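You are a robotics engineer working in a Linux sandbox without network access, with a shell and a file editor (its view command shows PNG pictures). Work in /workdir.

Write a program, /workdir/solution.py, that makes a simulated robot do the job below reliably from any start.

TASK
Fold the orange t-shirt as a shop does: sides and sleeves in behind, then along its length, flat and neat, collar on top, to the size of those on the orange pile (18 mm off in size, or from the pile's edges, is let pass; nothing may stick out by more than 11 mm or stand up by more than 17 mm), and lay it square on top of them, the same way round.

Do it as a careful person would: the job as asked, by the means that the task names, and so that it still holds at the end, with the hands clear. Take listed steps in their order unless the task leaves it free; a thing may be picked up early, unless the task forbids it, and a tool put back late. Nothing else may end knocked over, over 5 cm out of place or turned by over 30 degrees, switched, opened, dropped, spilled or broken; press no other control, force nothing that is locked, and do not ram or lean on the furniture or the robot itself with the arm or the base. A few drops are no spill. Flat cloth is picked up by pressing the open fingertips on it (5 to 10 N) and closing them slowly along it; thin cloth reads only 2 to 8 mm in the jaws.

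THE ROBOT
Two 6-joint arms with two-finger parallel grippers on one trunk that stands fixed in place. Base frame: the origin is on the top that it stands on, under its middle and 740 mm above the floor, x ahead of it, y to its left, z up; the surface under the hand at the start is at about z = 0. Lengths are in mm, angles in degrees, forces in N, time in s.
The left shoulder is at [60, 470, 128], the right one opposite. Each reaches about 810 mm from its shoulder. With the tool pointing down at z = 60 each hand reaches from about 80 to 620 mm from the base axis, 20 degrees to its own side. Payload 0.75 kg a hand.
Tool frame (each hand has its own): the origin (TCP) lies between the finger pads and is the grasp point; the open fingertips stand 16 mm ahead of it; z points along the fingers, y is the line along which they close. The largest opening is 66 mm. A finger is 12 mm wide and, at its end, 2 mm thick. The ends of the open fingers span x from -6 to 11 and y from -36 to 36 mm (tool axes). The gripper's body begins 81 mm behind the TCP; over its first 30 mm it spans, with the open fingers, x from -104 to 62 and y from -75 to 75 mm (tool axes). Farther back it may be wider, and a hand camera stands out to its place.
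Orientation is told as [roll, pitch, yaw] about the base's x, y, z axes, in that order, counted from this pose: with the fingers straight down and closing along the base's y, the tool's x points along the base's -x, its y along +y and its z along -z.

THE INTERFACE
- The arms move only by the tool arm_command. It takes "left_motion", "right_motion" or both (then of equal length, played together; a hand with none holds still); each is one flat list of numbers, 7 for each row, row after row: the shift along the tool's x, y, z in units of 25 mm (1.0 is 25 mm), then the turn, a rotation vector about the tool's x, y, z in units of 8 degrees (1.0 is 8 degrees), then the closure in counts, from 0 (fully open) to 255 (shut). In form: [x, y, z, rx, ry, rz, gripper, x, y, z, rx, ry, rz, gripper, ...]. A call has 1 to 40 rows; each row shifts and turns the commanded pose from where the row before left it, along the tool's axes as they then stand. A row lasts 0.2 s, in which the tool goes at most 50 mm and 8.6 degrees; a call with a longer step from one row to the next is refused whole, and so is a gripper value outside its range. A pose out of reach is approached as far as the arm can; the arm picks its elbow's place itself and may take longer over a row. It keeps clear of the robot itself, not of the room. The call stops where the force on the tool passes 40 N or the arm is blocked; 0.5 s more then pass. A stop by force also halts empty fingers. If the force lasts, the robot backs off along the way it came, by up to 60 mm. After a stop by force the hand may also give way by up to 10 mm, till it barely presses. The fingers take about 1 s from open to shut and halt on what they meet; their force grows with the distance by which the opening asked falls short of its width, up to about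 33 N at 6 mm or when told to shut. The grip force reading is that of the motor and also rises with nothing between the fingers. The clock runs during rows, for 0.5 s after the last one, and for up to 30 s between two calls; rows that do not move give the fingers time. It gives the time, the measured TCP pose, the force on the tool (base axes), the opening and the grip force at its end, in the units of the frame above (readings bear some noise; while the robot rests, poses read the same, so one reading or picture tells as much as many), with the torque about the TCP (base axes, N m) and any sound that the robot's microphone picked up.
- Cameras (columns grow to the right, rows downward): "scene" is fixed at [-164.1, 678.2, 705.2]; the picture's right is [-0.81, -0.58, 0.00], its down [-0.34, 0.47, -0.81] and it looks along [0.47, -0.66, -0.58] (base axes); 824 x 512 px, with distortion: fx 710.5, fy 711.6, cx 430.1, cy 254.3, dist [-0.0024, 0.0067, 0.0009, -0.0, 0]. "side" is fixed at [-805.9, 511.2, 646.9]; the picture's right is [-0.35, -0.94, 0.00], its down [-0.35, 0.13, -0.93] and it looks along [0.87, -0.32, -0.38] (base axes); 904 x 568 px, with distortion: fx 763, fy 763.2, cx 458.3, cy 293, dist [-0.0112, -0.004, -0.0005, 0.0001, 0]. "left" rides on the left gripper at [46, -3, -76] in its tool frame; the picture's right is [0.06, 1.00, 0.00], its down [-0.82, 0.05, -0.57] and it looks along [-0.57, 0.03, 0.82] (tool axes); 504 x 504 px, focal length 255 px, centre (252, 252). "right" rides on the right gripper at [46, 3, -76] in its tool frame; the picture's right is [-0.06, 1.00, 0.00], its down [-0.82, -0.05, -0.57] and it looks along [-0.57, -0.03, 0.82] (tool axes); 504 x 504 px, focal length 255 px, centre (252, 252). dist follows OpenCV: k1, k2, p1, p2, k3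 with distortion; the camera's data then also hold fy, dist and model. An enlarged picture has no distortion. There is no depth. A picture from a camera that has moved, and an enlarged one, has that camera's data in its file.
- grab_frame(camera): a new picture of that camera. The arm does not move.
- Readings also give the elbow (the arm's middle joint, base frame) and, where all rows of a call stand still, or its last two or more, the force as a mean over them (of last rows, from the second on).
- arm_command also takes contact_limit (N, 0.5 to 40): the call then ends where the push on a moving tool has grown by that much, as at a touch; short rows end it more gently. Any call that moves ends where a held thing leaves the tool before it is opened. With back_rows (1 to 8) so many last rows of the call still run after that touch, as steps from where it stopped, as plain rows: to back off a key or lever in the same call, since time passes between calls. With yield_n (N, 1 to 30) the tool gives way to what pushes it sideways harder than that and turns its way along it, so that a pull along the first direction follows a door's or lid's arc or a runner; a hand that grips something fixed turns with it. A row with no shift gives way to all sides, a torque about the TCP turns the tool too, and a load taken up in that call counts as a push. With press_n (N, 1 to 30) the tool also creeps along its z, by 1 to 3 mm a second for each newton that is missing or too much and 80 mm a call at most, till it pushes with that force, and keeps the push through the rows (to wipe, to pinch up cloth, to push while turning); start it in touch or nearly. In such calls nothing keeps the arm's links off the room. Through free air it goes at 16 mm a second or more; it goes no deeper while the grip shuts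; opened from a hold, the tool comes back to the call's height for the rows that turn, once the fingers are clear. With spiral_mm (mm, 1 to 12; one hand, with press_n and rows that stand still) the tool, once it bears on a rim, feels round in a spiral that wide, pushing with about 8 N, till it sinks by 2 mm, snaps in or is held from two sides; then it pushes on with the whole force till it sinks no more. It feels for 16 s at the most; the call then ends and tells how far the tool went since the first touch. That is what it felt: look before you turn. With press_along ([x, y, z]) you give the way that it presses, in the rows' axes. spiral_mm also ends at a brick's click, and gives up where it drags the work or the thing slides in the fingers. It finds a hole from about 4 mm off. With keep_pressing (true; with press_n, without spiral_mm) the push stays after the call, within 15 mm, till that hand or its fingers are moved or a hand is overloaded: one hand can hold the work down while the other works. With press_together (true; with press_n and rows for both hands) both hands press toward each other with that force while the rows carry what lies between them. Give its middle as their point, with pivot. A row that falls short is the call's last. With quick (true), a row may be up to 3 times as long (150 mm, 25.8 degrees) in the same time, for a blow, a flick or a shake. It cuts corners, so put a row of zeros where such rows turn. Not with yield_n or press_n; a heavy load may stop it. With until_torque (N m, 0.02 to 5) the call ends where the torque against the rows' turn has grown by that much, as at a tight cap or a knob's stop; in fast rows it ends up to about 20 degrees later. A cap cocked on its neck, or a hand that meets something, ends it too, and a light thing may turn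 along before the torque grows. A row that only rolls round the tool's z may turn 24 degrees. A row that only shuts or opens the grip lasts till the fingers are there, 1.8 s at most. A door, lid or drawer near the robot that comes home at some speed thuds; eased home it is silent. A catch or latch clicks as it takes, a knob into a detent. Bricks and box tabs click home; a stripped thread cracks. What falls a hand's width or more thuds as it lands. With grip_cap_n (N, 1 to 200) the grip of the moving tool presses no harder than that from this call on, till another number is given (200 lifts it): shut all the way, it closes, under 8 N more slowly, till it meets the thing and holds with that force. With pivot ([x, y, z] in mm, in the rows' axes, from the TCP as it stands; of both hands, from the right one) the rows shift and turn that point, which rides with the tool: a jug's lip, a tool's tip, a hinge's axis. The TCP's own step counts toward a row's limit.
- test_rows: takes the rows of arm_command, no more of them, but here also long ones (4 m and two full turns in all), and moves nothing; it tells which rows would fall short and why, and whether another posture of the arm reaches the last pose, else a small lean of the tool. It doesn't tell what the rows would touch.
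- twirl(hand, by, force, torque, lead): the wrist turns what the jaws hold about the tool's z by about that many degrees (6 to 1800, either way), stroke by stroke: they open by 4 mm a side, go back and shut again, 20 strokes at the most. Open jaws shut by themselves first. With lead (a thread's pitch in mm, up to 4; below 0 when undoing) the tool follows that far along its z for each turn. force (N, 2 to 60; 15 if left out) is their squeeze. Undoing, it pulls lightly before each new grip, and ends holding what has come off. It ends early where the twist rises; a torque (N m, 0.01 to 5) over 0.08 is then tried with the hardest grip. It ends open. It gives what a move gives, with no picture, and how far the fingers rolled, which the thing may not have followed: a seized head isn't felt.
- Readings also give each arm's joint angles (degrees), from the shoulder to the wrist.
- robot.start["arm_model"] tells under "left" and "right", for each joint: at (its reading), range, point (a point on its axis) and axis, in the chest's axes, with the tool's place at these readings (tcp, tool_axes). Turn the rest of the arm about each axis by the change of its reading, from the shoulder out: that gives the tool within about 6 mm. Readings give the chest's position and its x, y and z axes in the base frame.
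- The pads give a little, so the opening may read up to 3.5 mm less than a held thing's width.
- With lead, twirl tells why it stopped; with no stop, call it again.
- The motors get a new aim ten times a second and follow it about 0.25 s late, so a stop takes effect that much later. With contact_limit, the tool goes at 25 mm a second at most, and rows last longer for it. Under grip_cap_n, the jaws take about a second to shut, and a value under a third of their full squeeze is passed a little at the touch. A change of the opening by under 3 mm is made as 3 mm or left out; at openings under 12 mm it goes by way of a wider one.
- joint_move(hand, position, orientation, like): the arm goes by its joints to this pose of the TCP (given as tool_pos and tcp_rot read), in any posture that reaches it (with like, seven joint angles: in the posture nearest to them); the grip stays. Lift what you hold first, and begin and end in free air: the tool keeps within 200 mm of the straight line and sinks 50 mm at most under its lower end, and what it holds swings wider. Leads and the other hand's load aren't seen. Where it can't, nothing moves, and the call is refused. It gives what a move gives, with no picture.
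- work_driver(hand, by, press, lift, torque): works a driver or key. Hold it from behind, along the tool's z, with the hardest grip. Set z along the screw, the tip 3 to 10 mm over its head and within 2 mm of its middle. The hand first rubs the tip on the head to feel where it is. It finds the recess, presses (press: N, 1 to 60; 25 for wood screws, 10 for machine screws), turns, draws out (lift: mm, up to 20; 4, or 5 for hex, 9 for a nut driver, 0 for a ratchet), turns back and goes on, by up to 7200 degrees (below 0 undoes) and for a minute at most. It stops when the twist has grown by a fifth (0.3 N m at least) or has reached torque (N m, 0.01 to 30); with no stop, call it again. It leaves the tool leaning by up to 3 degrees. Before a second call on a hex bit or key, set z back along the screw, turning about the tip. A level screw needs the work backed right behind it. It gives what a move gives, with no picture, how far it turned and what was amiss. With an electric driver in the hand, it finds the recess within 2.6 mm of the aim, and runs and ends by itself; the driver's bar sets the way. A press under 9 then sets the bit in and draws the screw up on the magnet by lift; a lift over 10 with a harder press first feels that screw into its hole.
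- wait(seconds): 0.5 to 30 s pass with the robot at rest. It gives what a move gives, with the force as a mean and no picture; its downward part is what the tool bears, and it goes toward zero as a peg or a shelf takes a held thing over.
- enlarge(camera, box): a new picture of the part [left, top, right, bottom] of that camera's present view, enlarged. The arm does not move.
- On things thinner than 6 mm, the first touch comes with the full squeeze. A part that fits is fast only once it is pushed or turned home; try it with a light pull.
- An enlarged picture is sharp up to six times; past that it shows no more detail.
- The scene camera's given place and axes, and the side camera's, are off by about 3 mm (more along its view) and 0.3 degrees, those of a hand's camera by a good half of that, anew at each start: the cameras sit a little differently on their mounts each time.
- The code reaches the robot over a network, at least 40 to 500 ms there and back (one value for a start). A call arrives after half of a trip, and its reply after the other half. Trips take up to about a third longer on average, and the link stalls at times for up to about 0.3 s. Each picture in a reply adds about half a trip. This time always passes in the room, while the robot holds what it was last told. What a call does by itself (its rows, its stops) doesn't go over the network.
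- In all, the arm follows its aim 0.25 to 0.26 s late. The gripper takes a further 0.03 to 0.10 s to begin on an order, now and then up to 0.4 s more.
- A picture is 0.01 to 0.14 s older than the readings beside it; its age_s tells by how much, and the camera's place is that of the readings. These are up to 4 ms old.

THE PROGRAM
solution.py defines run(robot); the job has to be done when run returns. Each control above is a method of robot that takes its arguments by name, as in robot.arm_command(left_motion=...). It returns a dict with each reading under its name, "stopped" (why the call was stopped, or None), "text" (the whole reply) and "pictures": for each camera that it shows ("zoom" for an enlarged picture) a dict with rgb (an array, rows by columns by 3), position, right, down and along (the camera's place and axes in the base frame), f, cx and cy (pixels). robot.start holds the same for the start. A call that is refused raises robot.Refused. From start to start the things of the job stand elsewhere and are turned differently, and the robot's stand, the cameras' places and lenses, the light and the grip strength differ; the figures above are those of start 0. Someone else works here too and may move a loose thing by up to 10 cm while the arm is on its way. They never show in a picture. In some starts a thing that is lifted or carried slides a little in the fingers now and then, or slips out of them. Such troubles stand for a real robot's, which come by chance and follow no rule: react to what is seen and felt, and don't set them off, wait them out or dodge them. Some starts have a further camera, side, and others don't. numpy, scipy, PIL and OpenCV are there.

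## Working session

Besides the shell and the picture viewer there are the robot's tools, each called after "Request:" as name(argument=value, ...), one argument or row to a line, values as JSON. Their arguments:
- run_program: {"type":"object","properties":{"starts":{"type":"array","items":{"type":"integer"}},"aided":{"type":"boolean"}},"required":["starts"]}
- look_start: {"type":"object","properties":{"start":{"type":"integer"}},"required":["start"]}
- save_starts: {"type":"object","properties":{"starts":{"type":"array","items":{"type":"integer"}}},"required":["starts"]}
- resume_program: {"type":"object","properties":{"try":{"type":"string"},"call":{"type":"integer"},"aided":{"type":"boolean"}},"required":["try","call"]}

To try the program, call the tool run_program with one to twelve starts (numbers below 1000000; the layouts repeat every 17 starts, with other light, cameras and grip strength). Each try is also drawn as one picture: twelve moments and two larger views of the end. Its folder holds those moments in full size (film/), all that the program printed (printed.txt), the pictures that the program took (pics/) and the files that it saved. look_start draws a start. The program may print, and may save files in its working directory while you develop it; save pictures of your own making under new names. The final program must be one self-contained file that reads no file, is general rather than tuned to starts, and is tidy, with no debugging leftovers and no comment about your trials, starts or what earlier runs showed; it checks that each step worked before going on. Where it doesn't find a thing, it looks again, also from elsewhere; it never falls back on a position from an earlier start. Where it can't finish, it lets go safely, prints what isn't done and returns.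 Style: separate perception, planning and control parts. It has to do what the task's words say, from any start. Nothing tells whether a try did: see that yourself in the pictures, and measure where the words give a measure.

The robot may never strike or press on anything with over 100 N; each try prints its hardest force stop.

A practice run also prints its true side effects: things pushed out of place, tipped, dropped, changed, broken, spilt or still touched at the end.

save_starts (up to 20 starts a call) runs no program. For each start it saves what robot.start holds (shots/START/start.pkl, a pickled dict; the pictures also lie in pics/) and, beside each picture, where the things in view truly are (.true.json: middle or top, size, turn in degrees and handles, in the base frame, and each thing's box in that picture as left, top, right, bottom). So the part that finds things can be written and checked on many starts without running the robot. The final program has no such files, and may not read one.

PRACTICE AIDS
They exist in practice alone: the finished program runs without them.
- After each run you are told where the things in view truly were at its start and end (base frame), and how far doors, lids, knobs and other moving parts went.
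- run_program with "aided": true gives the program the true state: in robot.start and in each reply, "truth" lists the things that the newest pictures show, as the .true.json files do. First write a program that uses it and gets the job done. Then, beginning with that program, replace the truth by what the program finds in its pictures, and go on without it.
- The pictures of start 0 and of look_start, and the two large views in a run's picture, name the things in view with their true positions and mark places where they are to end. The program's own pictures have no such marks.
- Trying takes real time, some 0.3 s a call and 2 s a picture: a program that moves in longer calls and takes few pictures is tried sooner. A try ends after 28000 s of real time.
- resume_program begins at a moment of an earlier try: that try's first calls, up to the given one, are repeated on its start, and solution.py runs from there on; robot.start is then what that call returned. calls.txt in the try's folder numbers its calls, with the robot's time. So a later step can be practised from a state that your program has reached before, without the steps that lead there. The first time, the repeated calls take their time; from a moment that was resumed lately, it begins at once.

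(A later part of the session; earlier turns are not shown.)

Request:
run_program(
  starts=[0,13,3,6,4,12,14,43],
  aided=true,
)

```text
start 0: the program ran to its end; ended at 21 s after 13 calls; force stops 0; side effects: none; picture: runs/013_start0/film.png
truly, at the start (base frame, mm): orange t-shirt middle [161.0, 112.0, 30.0], its own corners (two of the hem, then the upper outer ends) [[84.0, 135.0, 2.0], [149.0, 83.0, 4.0], [147.0, 26.0, 1.0], [109.0, 203.0, 1.0]], the middle of its top edge [260.0, 84.0, 9.0], 18% lying open; folded orange t-shirt middle [115.0, -216.0, 31.0], turned -113.0 degrees; folded orange t-shirt middle [121.0, -223.0, 10.0], turned -116.0 degrees
truly, at the end (base frame, mm): orange t-shirt middle [161.0, 112.0, 30.0], its own corners (two of the hem, then the upper outer ends) [[84.0, 135.0, 2.0], [149.0, 83.0, 4.0], [147.0, 26.0, 1.0], [109.0, 203.0, 1.0]], the middle of its top edge [260.0, 84.0, 9.0], 18% lying open; folded orange t-shirt middle [156.0, -225.0, 31.0], turned -108.0 degrees; folded orange t-shirt middle [154.0, -232.0, 10.0], turned -112.0 degrees
{'kind': 'drag', 'shift': (130, 20), 'press': (3, 8), 'n': 0, 'grip': (70, 0)} top/low [[119.0, 10.0, 6.0], [114.0, 7.0, 5.0]]
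{'kind': 'push', 'shift': (-80, 0), 'lean': 30.0, 'z': 9.0} top/low [[-78.0, 5.0, -1.0], [-80.0, 6.0, -1.0]]
real 29

start 13: the program ran to its end; ended at 29 s after 15 calls; force stops 0; side effects: camp pile was pushed out of place; picture: runs/013_start13/film.png
truly, at the start (base frame, mm): orange t-shirt middle [262.0, 89.0, 30.0], its own corners (two of the hem, then the upper outer ends) [[184.0, 107.0, 2.0], [252.0, 60.0, 4.0], [254.0, 3.0, 1.0], [203.0, 176.0, 1.0]], the middle of its top edge [362.0, 69.0, 9.0], 18% lying open; folded orange t-shirt middle [179.0, -212.0, 31.0], turned -94.0 degrees; folded orange t-shirt middle [188.0, -224.0, 10.0], turned -97.0 degrees
truly, at the end (base frame, mm): orange t-shirt middle [262.0, 89.0, 30.0], its own corners (two of the hem, then the upper outer ends) [[184.0, 107.0, 2.0], [252.0, 60.0, 4.0], [254.0, 3.0, 1.0], [203.0, 176.0, 1.0]], the middle of its top edge [362.0, 69.0, 9.0], 18% lying open; folded orange t-shirt middle [242.0, -217.0, 31.0], turned -97.0 degrees; folded orange t-shirt middle [248.0, -232.0, 10.0], turned -100.0 degrees
{'kind': 'drag', 'shift': (130, 0), 'press': (8, 16), 'n': 0, 'grip': (70, 0)} top/low [[125.0, 6.0, 0.0], [125.0, 6.0, 0.0]]
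{'kind': 'push', 'shift': (-80, -20), 'lean': 15.0, 'z': 9.0} top/low [[-62.0, -6.0, -3.0], [-64.0, -10.0, -3.0]]
real 41

start 3: the program ran to its end; ended at 21 s after 12 calls; force stops 0; side effects: none; picture: runs/013_start3/film.png
truly, at the start (base frame, mm): orange t-shirt middle [203.0, 219.0, 30.0], its own corners (two of the hem, then the upper outer ends) [[262.0, 165.0, 2.0], [226.0, 240.0, 4.0], [253.0, 290.0, 1.0], [211.0, 115.0, 1.0]], the middle of its top edge [126.0, 287.0, 9.0], 17% lying open; folded orange t-shirt middle [499.0, 359.0, 31.0], turned 63.0 degrees; folded orange t-shirt middle [488.0, 367.0, 10.0], turned 61.0 degrees
truly, at the end (base frame, mm): orange t-shirt middle [203.0, 219.0, 30.0], its own corners (two of the hem, then the upper outer ends) [[262.0, 165.0, 2.0], [226.0, 240.0, 4.0], [253.0, 290.0, 1.0], [211.0, 115.0, 1.0]], the middle of its top edge [126.0, 287.0, 9.0], 17% lying open; folded orange t-shirt middle [478.0, 319.0, 31.0], turned 58.0 degrees; folded orange t-shirt middle [464.0, 323.0, 10.0], turned 57.0 degrees
{'kind': 'push', 'shift': (0, 140), 'lean': 30.0, 'z': 9.0} top/low [[4.0, 137.0, 1.0], [3.0, 139.0, 1.0]]
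{'kind': 'push', 'shift': (0, -100), 'lean': 15.0, 'z': 9.0} top/low [[-5.0, -92.0, -6.0], [-4.0, -89.0, -5.0]]
real 32

start 6: the program ran to its end; ended at 27 s after 16 calls; force stops 0; side effects: none; picture: runs/013_start6/film.png
truly, at the start (base frame, mm): orange t-shirt middle [170.0, 101.0, 30.0], its own corners (two of the hem, then the upper outer ends) [[188.0, 23.0, 2.0], [200.0, 105.0, 4.0], [251.0, 131.0, 1.0], [117.0, 10.0, 1.0]], the middle of its top edge [145.0, 200.0, 9.0], 18% lying open; folded orange t-shirt middle [504.0, 395.0, 31.0], turned 66.0 degrees; folded orange t-shirt middle [494.0, 404.0, 10.0], turned 64.0 degrees
truly, at the end (base frame, mm): orange t-shirt middle [170.0, 101.0, 30.0], its own corners (two of the hem, then the upper outer ends) [[188.0, 23.0, 2.0], [200.0, 105.0, 4.0], [251.0, 131.0, 1.0], [117.0, 10.0, 1.0]], the middle of its top edge [145.0, 200.0, 9.0], 18% lying open; folded orange t-shirt middle [491.0, 363.0, 31.0], turned 69.0 degrees; folded orange t-shirt middle [483.0, 371.0, 10.0], turned 67.0 degrees
{'kind': 'push', 'shift': (55, 120), 'lean': 5.0, 'z': 9.0} top/low [[30.0, 117.0, 6.0], [26.0, 116.0, 6.0]]
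{'kind': 'drag', 'shift': (-40, -90), 'press': (2, 6), 'n': 2} top/low [[-39.0, -79.0, -3.0], [-38.0, -78.0, -3.0]]
real 39

start 4: the program ran to its end; ended at 23 s after 12 calls; force stops 0; side effects: camp pile was pushed out of place; picture: runs/013_start4/film.png
truly, at the start (base frame, mm): orange t-shirt middle [194.0, 106.0, 30.0], its own corners (two of the hem, then the upper outer ends) [[259.0, 60.0, 2.0], [214.0, 129.0, 4.0], [235.0, 182.0, 1.0], [214.0, 3.0, 1.0]], the middle of its top edge [110.0, 164.0, 9.0], 18% lying open; folded orange t-shirt middle [416.0, 351.0, 31.0], turned 32.0 degrees; folded orange t-shirt middle [420.0, 367.0, 10.0], turned 30.0 degrees
truly, at the end (base frame, mm): orange t-shirt middle [194.0, 106.0, 30.0], its own corners (two of the hem, then the upper outer ends) [[259.0, 60.0, 2.0], [214.0, 129.0, 4.0], [235.0, 182.0, 1.0], [214.0, 3.0, 1.0]], the middle of its top edge [110.0, 164.0, 9.0], 18% lying open; folded orange t-shirt middle [474.0, 266.0, 31.0], turned 26.0 degrees; folded orange t-shirt middle [471.0, 278.0, 10.0], turned 25.0 degrees
{'kind': 'push', 'shift': (-100, 100), 'lean': 30.0, 'z': 9.0, 'corner': True} top/low [[-87.0, 89.0, 0.0], [-89.0, 91.0, 0.0]]
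{'kind': 'push', 'shift': (-30, -90), 'lean': 10.0, 'z': 9.0} top/low [[-16.0, -93.0, -6.0], [-13.0, -87.0, -5.0]]
real 44

start 12: the program ran to its end; ended at 20 s after 12 calls; force stops 0; side effects: none; picture: runs/013_start12/film.png
truly, at the start (base frame, mm): orange t-shirt middle [251.0, 93.0, 30.0], its own corners (two of the hem, then the upper outer ends) [[285.0, 20.0, 2.0], [281.0, 103.0, 4.0], [325.0, 138.0, 1.0], [217.0, -6.0, 1.0]], the middle of its top edge [208.0, 186.0, 9.0], 18% lying open; folded orange t-shirt middle [335.0, 434.0, 31.0], turned 53.0 degrees; folded orange t-shirt middle [326.0, 445.0, 10.0], turned 50.0 degrees
truly, at the end (base frame, mm): orange t-shirt middle [251.0, 93.0, 30.0], its own corners (two of the hem, then the upper outer ends) [[285.0, 20.0, 2.0], [281.0, 103.0, 4.0], [325.0, 138.0, 1.0], [217.0, -6.0, 1.0]], the middle of its top edge [208.0, 186.0, 9.0], 18% lying open; folded orange t-shirt middle [325.0, 434.0, 31.0], turned 52.0 degrees; folded orange t-shirt middle [306.0, 437.0, 10.0], turned 52.0 degrees
{'kind': 'push', 'shift': (0, 120), 'lean': 30.0, 'z': 9.0, 'angle': 22.0} top/low [[-11.0, 101.0, 24.0], [-14.0, 105.0, 25.0]]
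{'kind': 'push', 'shift': (0, -100), 'lean': 0.0, 'z': 9.0, 'angle': -15.0} top/low [[-21.0, -94.0, -25.0], [-12.0, -89.0, -23.0]]
real 42

start 14: the program ran to its end; ended at 22 s after 13 calls; force stops 0; side effects: none; picture: runs/013_start14/film.png
truly, at the start (base frame, mm): orange t-shirt middle [196.0, 163.0, 30.0], its own corners (two of the hem, then the upper outer ends) [[256.0, 110.0, 2.0], [219.0, 183.0, 4.0], [245.0, 234.0, 1.0], [205.0, 58.0, 1.0]], the middle of its top edge [118.0, 229.0, 9.0], 18% lying open; folded orange t-shirt middle [513.0, 423.0, 31.0], turned 24.0 degrees; folded orange t-shirt middle [514.0, 433.0, 10.0], turned 21.0 degrees
truly, at the end (base frame, mm): orange t-shirt middle [196.0, 163.0, 30.0], its own corners (two of the hem, then the upper outer ends) [[256.0, 110.0, 2.0], [219.0, 183.0, 4.0], [245.0, 234.0, 1.0], [205.0, 58.0, 1.0]], the middle of its top edge [118.0, 229.0, 9.0], 18% lying open; folded orange t-shirt middle [527.0, 385.0, 31.0], turned 30.0 degrees; folded orange t-shirt middle [510.0, 394.0, 10.0], turned 31.0 degrees
{'kind': 'drag', 'shift': (-50, 120), 'press': (4, 10), 'n': 5, 'angle': 20.0} top/low [[-49.0, 107.0, 15.0], [-43.0, 100.0, 15.0]]
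{'kind': 'push', 'shift': (0, -90), 'lean': -15.0, 'z': 9.0} top/low [[-19.0, -103.0, -9.0], [-12.0, -80.0, -5.0]]
real 32

start 43: the program ran to its end; ended at 21 s after 12 calls; force stops 0; side effects: none; picture: runs/013_start43/film.png
truly, at the start (base frame, mm): orange t-shirt middle [350.0, -129.0, 30.0], its own corners (two of the hem, then the upper outer ends) [[284.0, -83.0, 2.0], [329.0, -152.0, 4.0], [309.0, -205.0, 1.0], [328.0, -26.0, 1.0]], the middle of its top edge [434.0, -186.0, 9.0], 18% lying open; folded orange t-shirt middle [323.0, -436.0, 31.0], turned -67.0 degrees; folded orange t-shirt middle [336.0, -437.0, 10.0], turned -70.0 degrees
truly, at the end (base frame, mm): orange t-shirt middle [360.0, -213.0, 26.0], its own corners (two of the hem, then the upper outer ends) [[284.0, -166.0, 2.0], [339.0, -242.0, 3.0], [328.0, -295.0, 1.0], [350.0, -62.0, 1.0]], the middle of its top edge [460.0, -244.0, 11.0], 22% lying open; folded orange t-shirt middle [307.0, -434.0, 31.0], turned -82.0 degrees; folded orange t-shirt middle [323.0, -416.0, 10.0], turned -81.0 degrees
{'kind': 'push', 'shift': (45, 110), 'lean': 30.0, 'z': 14.0} top/low [[31.0, 94.0, 2.0], [31.0, 94.0, 3.0]]
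{'kind': 'push', 'shift': (-30, -90), 'lean': 15.0, 'z': 25.0} top/low [[-48.0, -85.0, -17.0], [-37.0, -69.0, -14.0]]
real 89
```

```bash
cd /workdir; wc -l src/* dev/*.py dev/sim/*.py; cat dev/build.sh; cat src/00_head.py src/10_geometry.py
```

```text
    25 src/00_head.py
   168 src/10_geometry.py
   205 src/20_camera.py
    80 src/30_map.py
   124 src/35_pile.py
   199 src/40_shirt.py
    45 src/45_folded.py
   252 src/50_armplan.py
   125 src/52_routes.py
   220 src/55_site.py
   179 src/57_moves.py
   121 src/70_rig.py
   115 src/75_skills.py
   252 src/80_job.py
    69 dev/ba.py
    48 dev/common.py
    30 dev/dry5.py
    48 dev/dry6.py
    26 dev/e1.py
    30 dev/e2.py
    33 dev/e3.py
    11 dev/e4.py
   263 dev/e5.py
    14 dev/e6.py
    46 dev/e7.py
    17 dev/env.py
    34 dev/fake.py
    40 dev/fit1.py
    22 dev/kin.py
    45 dev/lib0.py
    26 dev/ortho.py
    20 dev/pinches.py
    31 dev/rec.py
    12 dev/sheet.py
    22 dev/states.py
    14 dev/surv.py
    28 dev/tops.py
     7 dev/variants.py
    20 dev/zoom.py
   129 dev/sim/cloth.py
   176 dev/sim/jit.py
   131 dev/sim/kernels.py
    18 dev/sim/lab.py
    19 dev/sim/replay.py
    90 dev/sim/robot.py
     7 dev/sim/t1.py
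     5 dev/sim/t2.py
    15 dev/sim/t3.py
     9 dev/sim/t4.py
  3665 total
#!/bin/bash
cd /workdir; cat src/*.py "$@" > solution.py; python3 -c "
import ast;ast.parse(open('solution.py').read())"; date
"""Spread a crumpled t-shirt, fold it as a shop does and lay it square on the pile.

Lengths are in mm and angles in degrees, in the robot's base frame; the table is z = 0.
The parts are: geometry, perception, planning, control, and the job that ties them together.
"""
import itertools
from dataclasses import dataclass, replace
from functools import cache

import cv2
import numpy as np
from scipy import ndimage
from scipy.interpolate import CubicHermiteSpline
from scipy.spatial import cKDTree
from scipy.spatial.transform import Rotation

HANDS = ("left", "right")
SIDE = {"left": 1.0, "right": -1.0}
OTHER = {"left": "right", "right": "left"}
UP = np.array([0.0, 0.0, 1.0])


class Trouble(Exception):
    """A step could not be done."""


# =============================================================================
# Geometry
# =============================================================================

SHOULDER = {"left": np.array([60.0, 470.0, 128.0]), "right": np.array([60.0, -470.0, 128.0])}
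UPPER_ARM, FOREARM, HAND_LENGTH, ARM_KINK = 305.9, 300.0, 200.0, 11.31
JOINT_LOW = np.array([-74.0, -98.0, 24.0, -165.0, 8.0, -168.0])
JOINT_HIGH = np.array([74.0, 66.0, 165.0, 165.0, 120.0, 168.0])
TIP = 16.0                                   # the fingertips stand this far ahead of the TCP
TOOL_DOWN = np.diag([-1.0, 1.0, -1.0])


def norm(v):
    return np.linalg.norm(v, axis=-1)


def unit(v):
    v = np.asarray(v, float)
    return v / np.maximum(norm(v), 1e-9)[..., None]


def heading(degrees):
    angle = np.radians(degrees)
    return np.stack([np.cos(angle), np.sin(angle)], -1)


def bearing(v):
    v = np.asarray(v, float)
    return np.degrees(np.arctan2(v[..., 1], v[..., 0]))


def wrap(degrees):
    return (degrees + 180.0) % 360.0 - 180.0


def left_of(v):
    return np.stack([-v[..., 1], v[..., 0]], -1)


def at_height(xy, z):
    xy = np.asarray(xy, float)
    return np.concatenate([xy[..., :2], np.broadcast_to(z, xy.shape[:-1])[..., None]], -1)


def turn(axis, degrees):
    """Rotation matrices about the x (0), y (1) or z (2) axis."""
    angle = np.radians(np.asarray(degrees, float))
    i, j = (axis + 1) % 3, (axis + 2) % 3
    matrix = np.zeros(angle.shape + (3, 3))
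    matrix[..., axis, axis] = 1.0
    matrix[..., i, i] = matrix[..., j, j] = np.cos(angle)
    matrix[..., j, i] = np.sin(angle)
    matrix[..., i, j] = -np.sin(angle)
    return matrix


def from_rotvec(degrees):
    return Rotation.from_rotvec(np.radians(degrees)).as_matrix()


def to_rotvec(matrix):
    return np.degrees(Rotation.from_matrix(matrix).as_rotvec())


def tool_axes(pointing, closing):
    """Tool axes (as columns) with the fingers along `pointing`, closing along `closing`."""
    z = unit(pointing)
    y = unit(closing - z * np.sum(z * closing, -1, keepdims=True))
    z = np.broadcast_to(z, y.shape)
    return np.stack([np.cross(y, z), y, z], -1)


def arm_points(hand, joints):
    """Elbow, wrist, TCP and tool axes for these joint angles."""
    q = np.moveaxis(np.asarray(joints, float), -1, 0)
    base = turn(2, q[0])
    elbow = SHOULDER[hand] + UPPER_ARM * (base @ turn(1, q[1] + ARM_KINK))[..., 2]
    forearm = base @ turn(1, q[1] + q[2])
    wrist = elbow + FOREARM * forearm[..., 2]
    axes = forearm @ turn(2, q[3]) @ turn(1, q[4]) @ turn(2, q[5])
    return elbow, wrist, wrist + HAND_LENGTH * axes[..., 2], axes


def forward(hand, joints):
    return arm_points(hand, joints)[2:]


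def inverse(hand, tcp, axes):
    """Joint angles for a tool pose, elbow up; out of reach the elbow comes out straight."""
    wrist = tcp - HAND_LENGTH * axes[..., 2] - SHOULDER[hand]
    reach = np.clip(norm(wrist), 20.0, UPPER_ARM + FOREARM)
    slope = np.degrees(np.arctan2(norm(wrist[..., :2]), wrist[..., 2]))

    def corner(near, far):
        cosine = (near ** 2 + reach ** 2 - far ** 2) / (2 * near * reach)
        return np.degrees(np.arccos(np.clip(cosine, -1, 1)))

    upper, lower = slope - corner(UPPER_ARM, FOREARM), slope + corner(FOREARM, UPPER_ARM)
    swing = bearing(wrist)
    m = np.swapaxes(turn(2, swing) @ turn(1, lower), -1, -2) @ axes
    return np.stack([swing, upper - ARM_KINK, lower - upper + ARM_KINK,
                     np.degrees(np.arctan2(m[..., 1, 2], m[..., 0, 2])),
                     np.degrees(np.arccos(np.clip(m[..., 2, 2], -1, 1))),
                     np.degrees(np.arctan2(m[..., 2, 1], -m[..., 2, 0]))], -1)


def nearest_joints(hand, tcp, axes):
    """Joint angles that come as near to a tool pose as the arm can."""
    wrist = tcp - HAND_LENGTH * axes[..., 2] - SHOULDER[hand]
    excess = np.maximum(norm(wrist) - (UPPER_ARM + FOREARM - 3.0), 0.0)
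    return np.clip(inverse(hand, tcp - unit(wrist) * excess[..., None], axes), JOINT_LOW - 2.0, JOINT_HIGH + 2.0)


def joint_slack(joints):
    """How far the tightest joint is from its end; negative where the pose can't be had."""
    return np.minimum(joints - JOINT_LOW, JOINT_HIGH - joints).min(-1)


def ease(share):
    share = np.clip(share, 0.0, 1.0)
    return share * share * (3 - 2 * share)


def depth_inside(polygon, points):
    """Signed distance of points from the sides of a convex, anticlockwise polygon."""
    inward = left_of(unit(np.roll(polygon, -1, 0) - polygon))
    return (np.asarray(points)[..., :2] @ inward.T - np.sum(polygon * inward, -1)).min(-1)


def resample(line, count):
    """Evenly spaced points along a polyline."""
    line = np.asarray(line, float)
    run = np.r_[0.0, np.cumsum(norm(np.diff(line, axis=0)))]
    stops = np.linspace(0.0, run[-1], count)
    return np.column_stack([np.interp(stops, run, column) for column in line.T])


def spots_around(points, margin, z=0.0, step=45.0):
    """A raster of spots that covers these places and a margin round them."""
    points = np.asarray(points, float).reshape(-1, np.shape(points)[-1])[:, :2]
    low, high = points.min(0) - margin, points.max(0) + margin
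    spots = np.mgrid[low[0]:high[0] + step:step, low[1]:high[1] + step:step].reshape(2, -1).T
    return at_height(spots[cKDTree(points).query(spots)[0] <= margin], z)


@dataclass
class Box:
    """A rectangle on the table; `ahead` is the unit vector along its length."""
    centre: np.ndarray
    ahead: np.ndarray
    length: float
    width: float

    def point(self, along, across):
        along, across = np.asarray(along, float), np.asarray(across, float)
        return self.centre + along[..., None] * self.ahead + across[..., None] * left_of(self.ahead)

    def axes(self):
        return np.array([self.ahead, left_of(self.ahead)])

    def local(self, points):
        return (np.asarray(points)[..., :2] - self.centre) @ self.axes().T

    def corners(self, margin=0.0):
        return self.point(np.array([1, -1, -1, 1]) * (self.length / 2 + margin),
                          np.array([1, 1, -1, -1]) * (self.width / 2 + margin))
```

```bash
cd /workdir; cat src/20_camera.py src/30_map.py
```

```text
# =============================================================================
# Perception: cameras
# =============================================================================

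class Grid:
    """A top-down raster of the table: rows run along -x and columns along -y."""

    def __init__(self, low, high, step):
        self.step = float(step)
        self.corner = np.array(high, float)
        self.shape = tuple(np.ceil((self.corner - low) / step).astype(int) + 1)

    def to_table(self, pixels):
        return self.corner - np.asarray(pixels, float)[..., ::-1] * self.step

    def to_pixels(self, points):
        return ((self.corner - np.asarray(points)[..., :2]) / self.step)[..., ::-1]

    def points(self):
        rows, columns = np.indices(self.shape)
        return self.to_table(np.stack([columns, rows], -1))

    def fill(self, polygon):
        mask = np.zeros(self.shape, np.uint8)
        cv2.fillPoly(mask, [np.round(self.to_pixels(polygon) * 16).astype(np.int32)], 1, shift=4)
        return mask > 0

    def sample(self, image, points):
        column, row = np.moveaxis(self.to_pixels(points), -1, 0)
        return ndimage.map_coordinates(image.astype(np.float32), [row, column], order=1, mode="nearest")

    def disc(self, radius):
        size = 2 * int(round(radius / self.step)) + 1
        return cv2.getStructuringElement(cv2.MORPH_ELLIPSE, (size, size))

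    def morph(self, mask, operation, radius):
        return cv2.morphologyEx(mask.astype(np.uint8), operation, self.disc(radius)) > 0


def is_orange(rgb):
    red, green, blue = np.moveaxis(cv2.GaussianBlur(rgb, (0, 0), 0.6).astype(np.float32), -1, 0)
    return (red > 1.42 * green) & (red > 2.0 * blue) & (red - blue > 24)


def is_dark(rgb):
    return (cv2.GaussianBlur(rgb, (0, 0), 0.8).max(-1) < 62) & ~is_orange(rgb)


class Calibration:
    """Corrections for the arms' joint readings and for each camera's mount."""
    JOINT_SPREAD = np.array([1.0, 0.6, 0.6, 2.5, 2.0, 2.5])
    HAND_MOUNT_SPREAD = np.array([1.5, 1.5, 1.5, 0.15, 0.15, 0.15])
    FIXED_MOUNT_SPREAD = np.array([3.0, 3.0, 3.0, 0.3, 0.3, 0.3])

    def __init__(self, start):
        self.cameras = list(HANDS) + [name for name in start["pictures"] if name not in HANDS]
        self.spread = np.array([self.JOINT_SPREAD] * 2 + [self.HAND_MOUNT_SPREAD] * 2
                               + [self.FIXED_MOUNT_SPREAD] * (len(self.cameras) - 2))
        self.values = np.zeros_like(self.spread)
        self.mounts = {}
        for hand in HANDS:
            tcp, axes = read_pose(start, hand)
            position, camera = told_pose(start["pictures"][hand])
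            self.mounts[hand] = axes.T @ (position - tcp), axes.T @ camera

    def joint_offsets(self, hand):
        return self.values[HANDS.index(hand)]

    def camera_on_tool(self, hand, tcp, axes):
        shift, mount = self.mounts[hand]
        return tcp + axes @ shift, axes @ mount

    def camera_pose(self, name, position, axes):
        """The true place and axes of a camera, from those that it tells."""
        if name in HANDS:
            shift, mount = self.mounts[name]
            tool = axes @ mount.T
            joints = inverse(name, position - tool @ shift, tool)
            position, axes = self.camera_on_tool(name, *forward(name, joints + self.joint_offsets(name)))
        error = self.values[2 + self.cameras.index(name)]
        return position + axes @ error[:3], axes @ from_rotvec(error[3:])


def read_pose(reading, hand):
    rotation = Rotation.from_euler("xyz", reading[hand + "_tcp_rot"], degrees=True).as_matrix()
    return np.array(reading[hand + "_tool_pos"], float), rotation @ TOOL_DOWN


def told_pose(picture):
    axes = np.column_stack([picture["right"], picture["down"], picture["along"]])
    return np.array(picture["position"], float), Rotation.from_matrix(axes).as_matrix()


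class View:
    """One picture, with the camera that took it."""

    def __init__(self, name, picture, calibration):
        self.name = name
        self.rgb = np.ascontiguousarray(picture["rgb"], np.uint8)
        self.focal = np.array([picture["f"], picture.get("fy", picture["f"])], float)
        self.middle = np.array([picture["cx"], picture["cy"]], float) - 0.5
        self.whole = self.rgb.shape[:2] == (504, 504) and self.focal[0] < 300
        self.told = told_pose(picture)
        if "dist" in picture:
            matrix = np.array([[self.focal[0], 0, self.middle[0]], [0, self.focal[1], self.middle[1]], [0, 0, 1]])
            self.rgb = cv2.undistort(self.rgb, matrix, np.array(picture["dist"], float))
        self.recalibrate(calibration)

    def recalibrate(self, calibration):
        self.position, self.axes = calibration.camera_pose(self.name, *self.told)

    def project(self, points):
        local = (points - self.position) @ self.axes
        pixels = local[..., :2] / np.maximum(local[..., 2:], 1e-3) * self.focal + self.middle
        return np.clip(pixels, -1e4, 1e4)

    def rays(self, pixels):
        flat = (np.asarray(pixels, float) - self.middle) / self.focal
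        return unit(at_height(flat, 1.0) @ self.axes.T)

    def on_plane(self, pixels, z):
        rays = self.rays(pixels)
        return (self.position + rays * ((z - self.position[2]) / np.minimum(rays[..., 2:], -1e-3)))[..., :2]

    def top_down(self, image, grid, z, outside=0):
        """An image of this view as it falls on the plane at height z."""
        pixels = self.project(at_height(grid.points(), z)).astype(np.float32)
        return cv2.remap(image, pixels, None, cv2.INTER_LINEAR, borderValue=outside)


def cloth_features(view, height=35.0):
    """SIFT features on the cloth in a top-down copy of the view: places, descriptors, camera rays."""
    spots = np.argwhere(is_orange(view.rgb))[::7, ::-1]
    places = view.on_plane(spots, height)
    places = places[norm(places - [250.0, 0.0]) < 750]
    if len(places) < 100:
        return None
    grid = Grid(places.min(0) - 30, places.max(0) + 30, 1.2)
    image = view.top_down(view.rgb, grid, height)
    mask = cv2.dilate(cv2.morphologyEx(is_orange(image).astype(np.uint8), cv2.MORPH_CLOSE,
                                       np.ones((51, 51), np.uint8)), grid.disc(3))
    mask[grid.morph(grid.morph(is_dark(image), cv2.MORPH_OPEN, 14), cv2.MORPH_DILATE, 12)] = 0
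    grey = image[..., 0] // 2 + image[..., 1] // 2
    sift = cv2.SIFT_create(contrastThreshold=0.008, edgeThreshold=8)
    points = list({point.pt: point for point in sift.detect(grey, mask) if point.size >= 2.6}.values())
    if len(points) < 10:
        return None
    for point in points:
        point.angle = 0.0
    points, descriptors = sift.compute(grey, points)
    places = grid.to_table([point.pt for point in points])
    descriptors = np.sqrt(descriptors / np.maximum(descriptors.sum(1, keepdims=True), 1e-6))
    return places, descriptors, unit(at_height(places, height) - view.position) @ view.axes


def match_features(first, second, most=40):
    """Index pairs of features that look alike and lie near each other."""
    likeness = first[1] @ second[1].T
    likeness[norm(first[0][:, None] - second[0]) > 110] = 0.0
    best = likeness.argmax(1)
    runner_up, winner = np.sqrt(np.maximum(2 - 2 * np.sort(likeness, 1)[:, -2:].T, 1e-9))
    good = (likeness.argmax(0)[best] == np.arange(len(best))) & (winner < 0.75 * runner_up) & (winner < 0.5)
    chosen = np.nonzero(good)[0]
    chosen = chosen[np.argsort((winner / runner_up)[chosen])[:most]]
    return (chosen, best[chosen]) if len(chosen) >= 6 else None


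def calibrate(calibration, views):
    """Fit the corrections so that all views agree on the cloth; returns the share of matches that do."""
    features = [cloth_features(view) for view in views]
    index, rays = [], []
    for i, j in itertools.combinations([k for k, found in enumerate(features) if found], 2):
        pair = match_features(features[i], features[j])
        if pair:
            index += [(i, j)] * len(pair[0])
            rays.append(np.stack([features[i][2][pair[0]], features[j][2][pair[1]]], 1))
    if len(index) < 60:
        return 0.0
    index, rays = np.array(index), np.concatenate(rays)

    def mismatch(values):
        calibration.values = values.reshape(-1, 6)
        poses = [calibration.camera_pose(view.name, *view.told) for view in views]
        origin, axes = (np.array(part)[index] for part in zip(*poses))
        ray = np.einsum("nkij,nkj->nki", axes, rays)
        slope = ray[..., :2] / ray[..., 2:]
        hit = origin[..., :2] + slope * (35.0 - origin[..., 2:])
        gap, parallax = hit[:, 0] - hit[:, 1], slope[:, 0] - slope[:, 1]
        rise = -np.sum(gap * parallax, 1) / (np.sum(parallax ** 2, 1) + 50.0 ** -2)
        return np.column_stack([gap + parallax * rise[:, None], rise / 50.0])

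    values, spread = calibration.values.ravel().copy(), calibration.spread.ravel()
    for scale in (40, 25, 15, 8, 5, 3, 2, 2, 2):
        error = mismatch(values)
        weight = np.repeat(0.35 / (1 + (norm(error) / scale) ** 2), 3)
        slopes = np.column_stack([(mismatch(values + step) - error).ravel() / 0.01
                                  for step in 0.01 * np.eye(len(values))]) * weight[:, None]
        values = values - np.linalg.solve(slopes.T @ slopes + np.diag(spread ** -2.0),
                                          slopes.T @ (error.ravel() * weight) + values / spread ** 2)
    agreement = np.mean(norm(mismatch(values)) < 3.0)
    for view in views:
        view.recalibrate(calibration)
    return agreement


# =============================================================================
# Perception: the cloth from above
# =============================================================================

TABLE_GRID = Grid((-250.0, -700.0), (850.0, 700.0), 2.0)
# The part of a hand camera's picture that the open fingers leave free.
CLEAR_OF_FINGERS = np.array([(2, 2), (501, 2), (501, 218), (337, 184), (324, 228), (398, 450), (398, 501),
                             (96, 501), (96, 450), (181, 222), (174, 189), (2, 228)], np.int32)
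HAND_WINDOW = cv2.fillPoly(np.zeros((504, 504), np.uint8), [CLEAR_OF_FINGERS], 1)


class TopView:
    """Several views merged on a horizontal plane: where there is cloth, and what it looks like."""

    def __init__(self, views, grid=TABLE_GRID, z=3.0, pile=None):
        self.grid, self.views = grid, views
        points = at_height(grid.points(), z)
        self.rgb = np.zeros(grid.shape + (3,), np.uint8)
        self.detail, cloth, bare = np.zeros((3,) + grid.shape, np.float32)
        self.seen = np.zeros(grid.shape, bool)
        for view in views:
            orange, usable = is_orange(view.rgb), usable_pixels(view, pile)
            pixels = view.project(points).astype(np.float32)
            layers = np.dstack([orange & usable, ~orange & ~is_dark(view.rgb) & usable, usable]).astype(np.float32)
            is_cloth, is_bare, is_seen = np.moveaxis(cv2.remap(layers, pixels, None, cv2.INTER_LINEAR), -1, 0)
            sight = view.position - points
            detail = view.focal[0] * sight[..., 2] ** 2 / norm(sight) ** 3 * (is_seen > 0.5)
            detail *= np.where(is_cloth + is_bare > 0.5, 1.0, 0.3)
            cloth += is_cloth * detail ** 2
            bare += is_bare * detail ** 2
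            better = detail > self.detail
            self.rgb[better] = cv2.remap(view.rgb, pixels, None, cv2.INTER_LINEAR)[better]
            self.detail[better] = detail[better]
        self.seen = self.detail > 0
        self.orange = cloth > 1.5 * bare
        self.cloth = ndimage.binary_fill_holes(grid.morph(self.orange, cv2.MORPH_CLOSE, 3))
        self.mask = largest_patch(self.cloth)

    def unseen_rim(self, pile):
        """The places next to the cloth that no view shows, but for those that the pile hides."""
        places = self.grid.points()[self.grid.morph(self.mask, cv2.MORPH_DILATE, 8) & ~self.seen & ~self.mask]
        return places[(depth_inside(pile.corners(45.0), places) < 0) & (norm(places) > 70.0)]


def usable_pixels(view, pile):
    """The pixels of a view that neither the fingers nor the pile fill."""
    usable = HAND_WINDOW.copy() if view.name in HANDS and view.whole else np.ones(view.rgb.shape[:2], np.uint8)
    if pile is not None:
        solid = np.concatenate([at_height(pile.corners(14), z) for z in (0.0, 44.0)])
        if ((solid - view.position) @ view.axes[:, 2] > 20).all():
            cv2.fillConvexPoly(usable, cv2.convexHull(view.project(solid).astype(np.int32)), 0)
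    return usable > 0


def largest_patch(mask):
    labels, count = ndimage.label(mask)
    return labels == 1 + np.bincount(labels.ravel())[1:].argmax() if count else mask



def find_table(views):
    """The table top as a convex, anticlockwise polygon: what has the colour of the ground before the robot."""
    grid = Grid((-350.0, -850.0), (1000.0, 850.0), 6.0)
    x, y = np.moveaxis(grid.points(), -1, 0)
    before_robot = (x > 80) & (x < 450) & (np.abs(y) < 350)
    votes, seen = np.zeros(grid.shape), np.zeros(grid.shape)
    for view in views:
        rgb = view.top_down(cv2.GaussianBlur(view.rgb, (0, 0), 1.2), grid, 0.0)
        free = HAND_WINDOW & ~cv2.dilate(is_orange(view.rgb).astype(np.uint8), np.ones((7, 7), np.uint8))
        free = view.top_down(free * 255, grid, 0.0) > 250
        sample = free & before_robot & ~is_dark(rgb)
        if sample.sum() > 500:
            shade = np.log(rgb + 4.0).mean(-1)
            tint = np.log(rgb + 4.0) - shade[..., None]
            votes += free & (norm(tint - np.median(tint[sample], 0)) < 0.045) & (np.abs(shade - np.median(shade[sample])) < 0.55)
            seen += free
    top = largest_patch(grid.morph(votes > 0.55 * seen, cv2.MORPH_OPEN, 20))
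    hull = cv2.convexHull(grid.points()[top].astype(np.float32))
    return cv2.approxPolyDP(hull, 10.0, True)[:, 0].astype(float)
```

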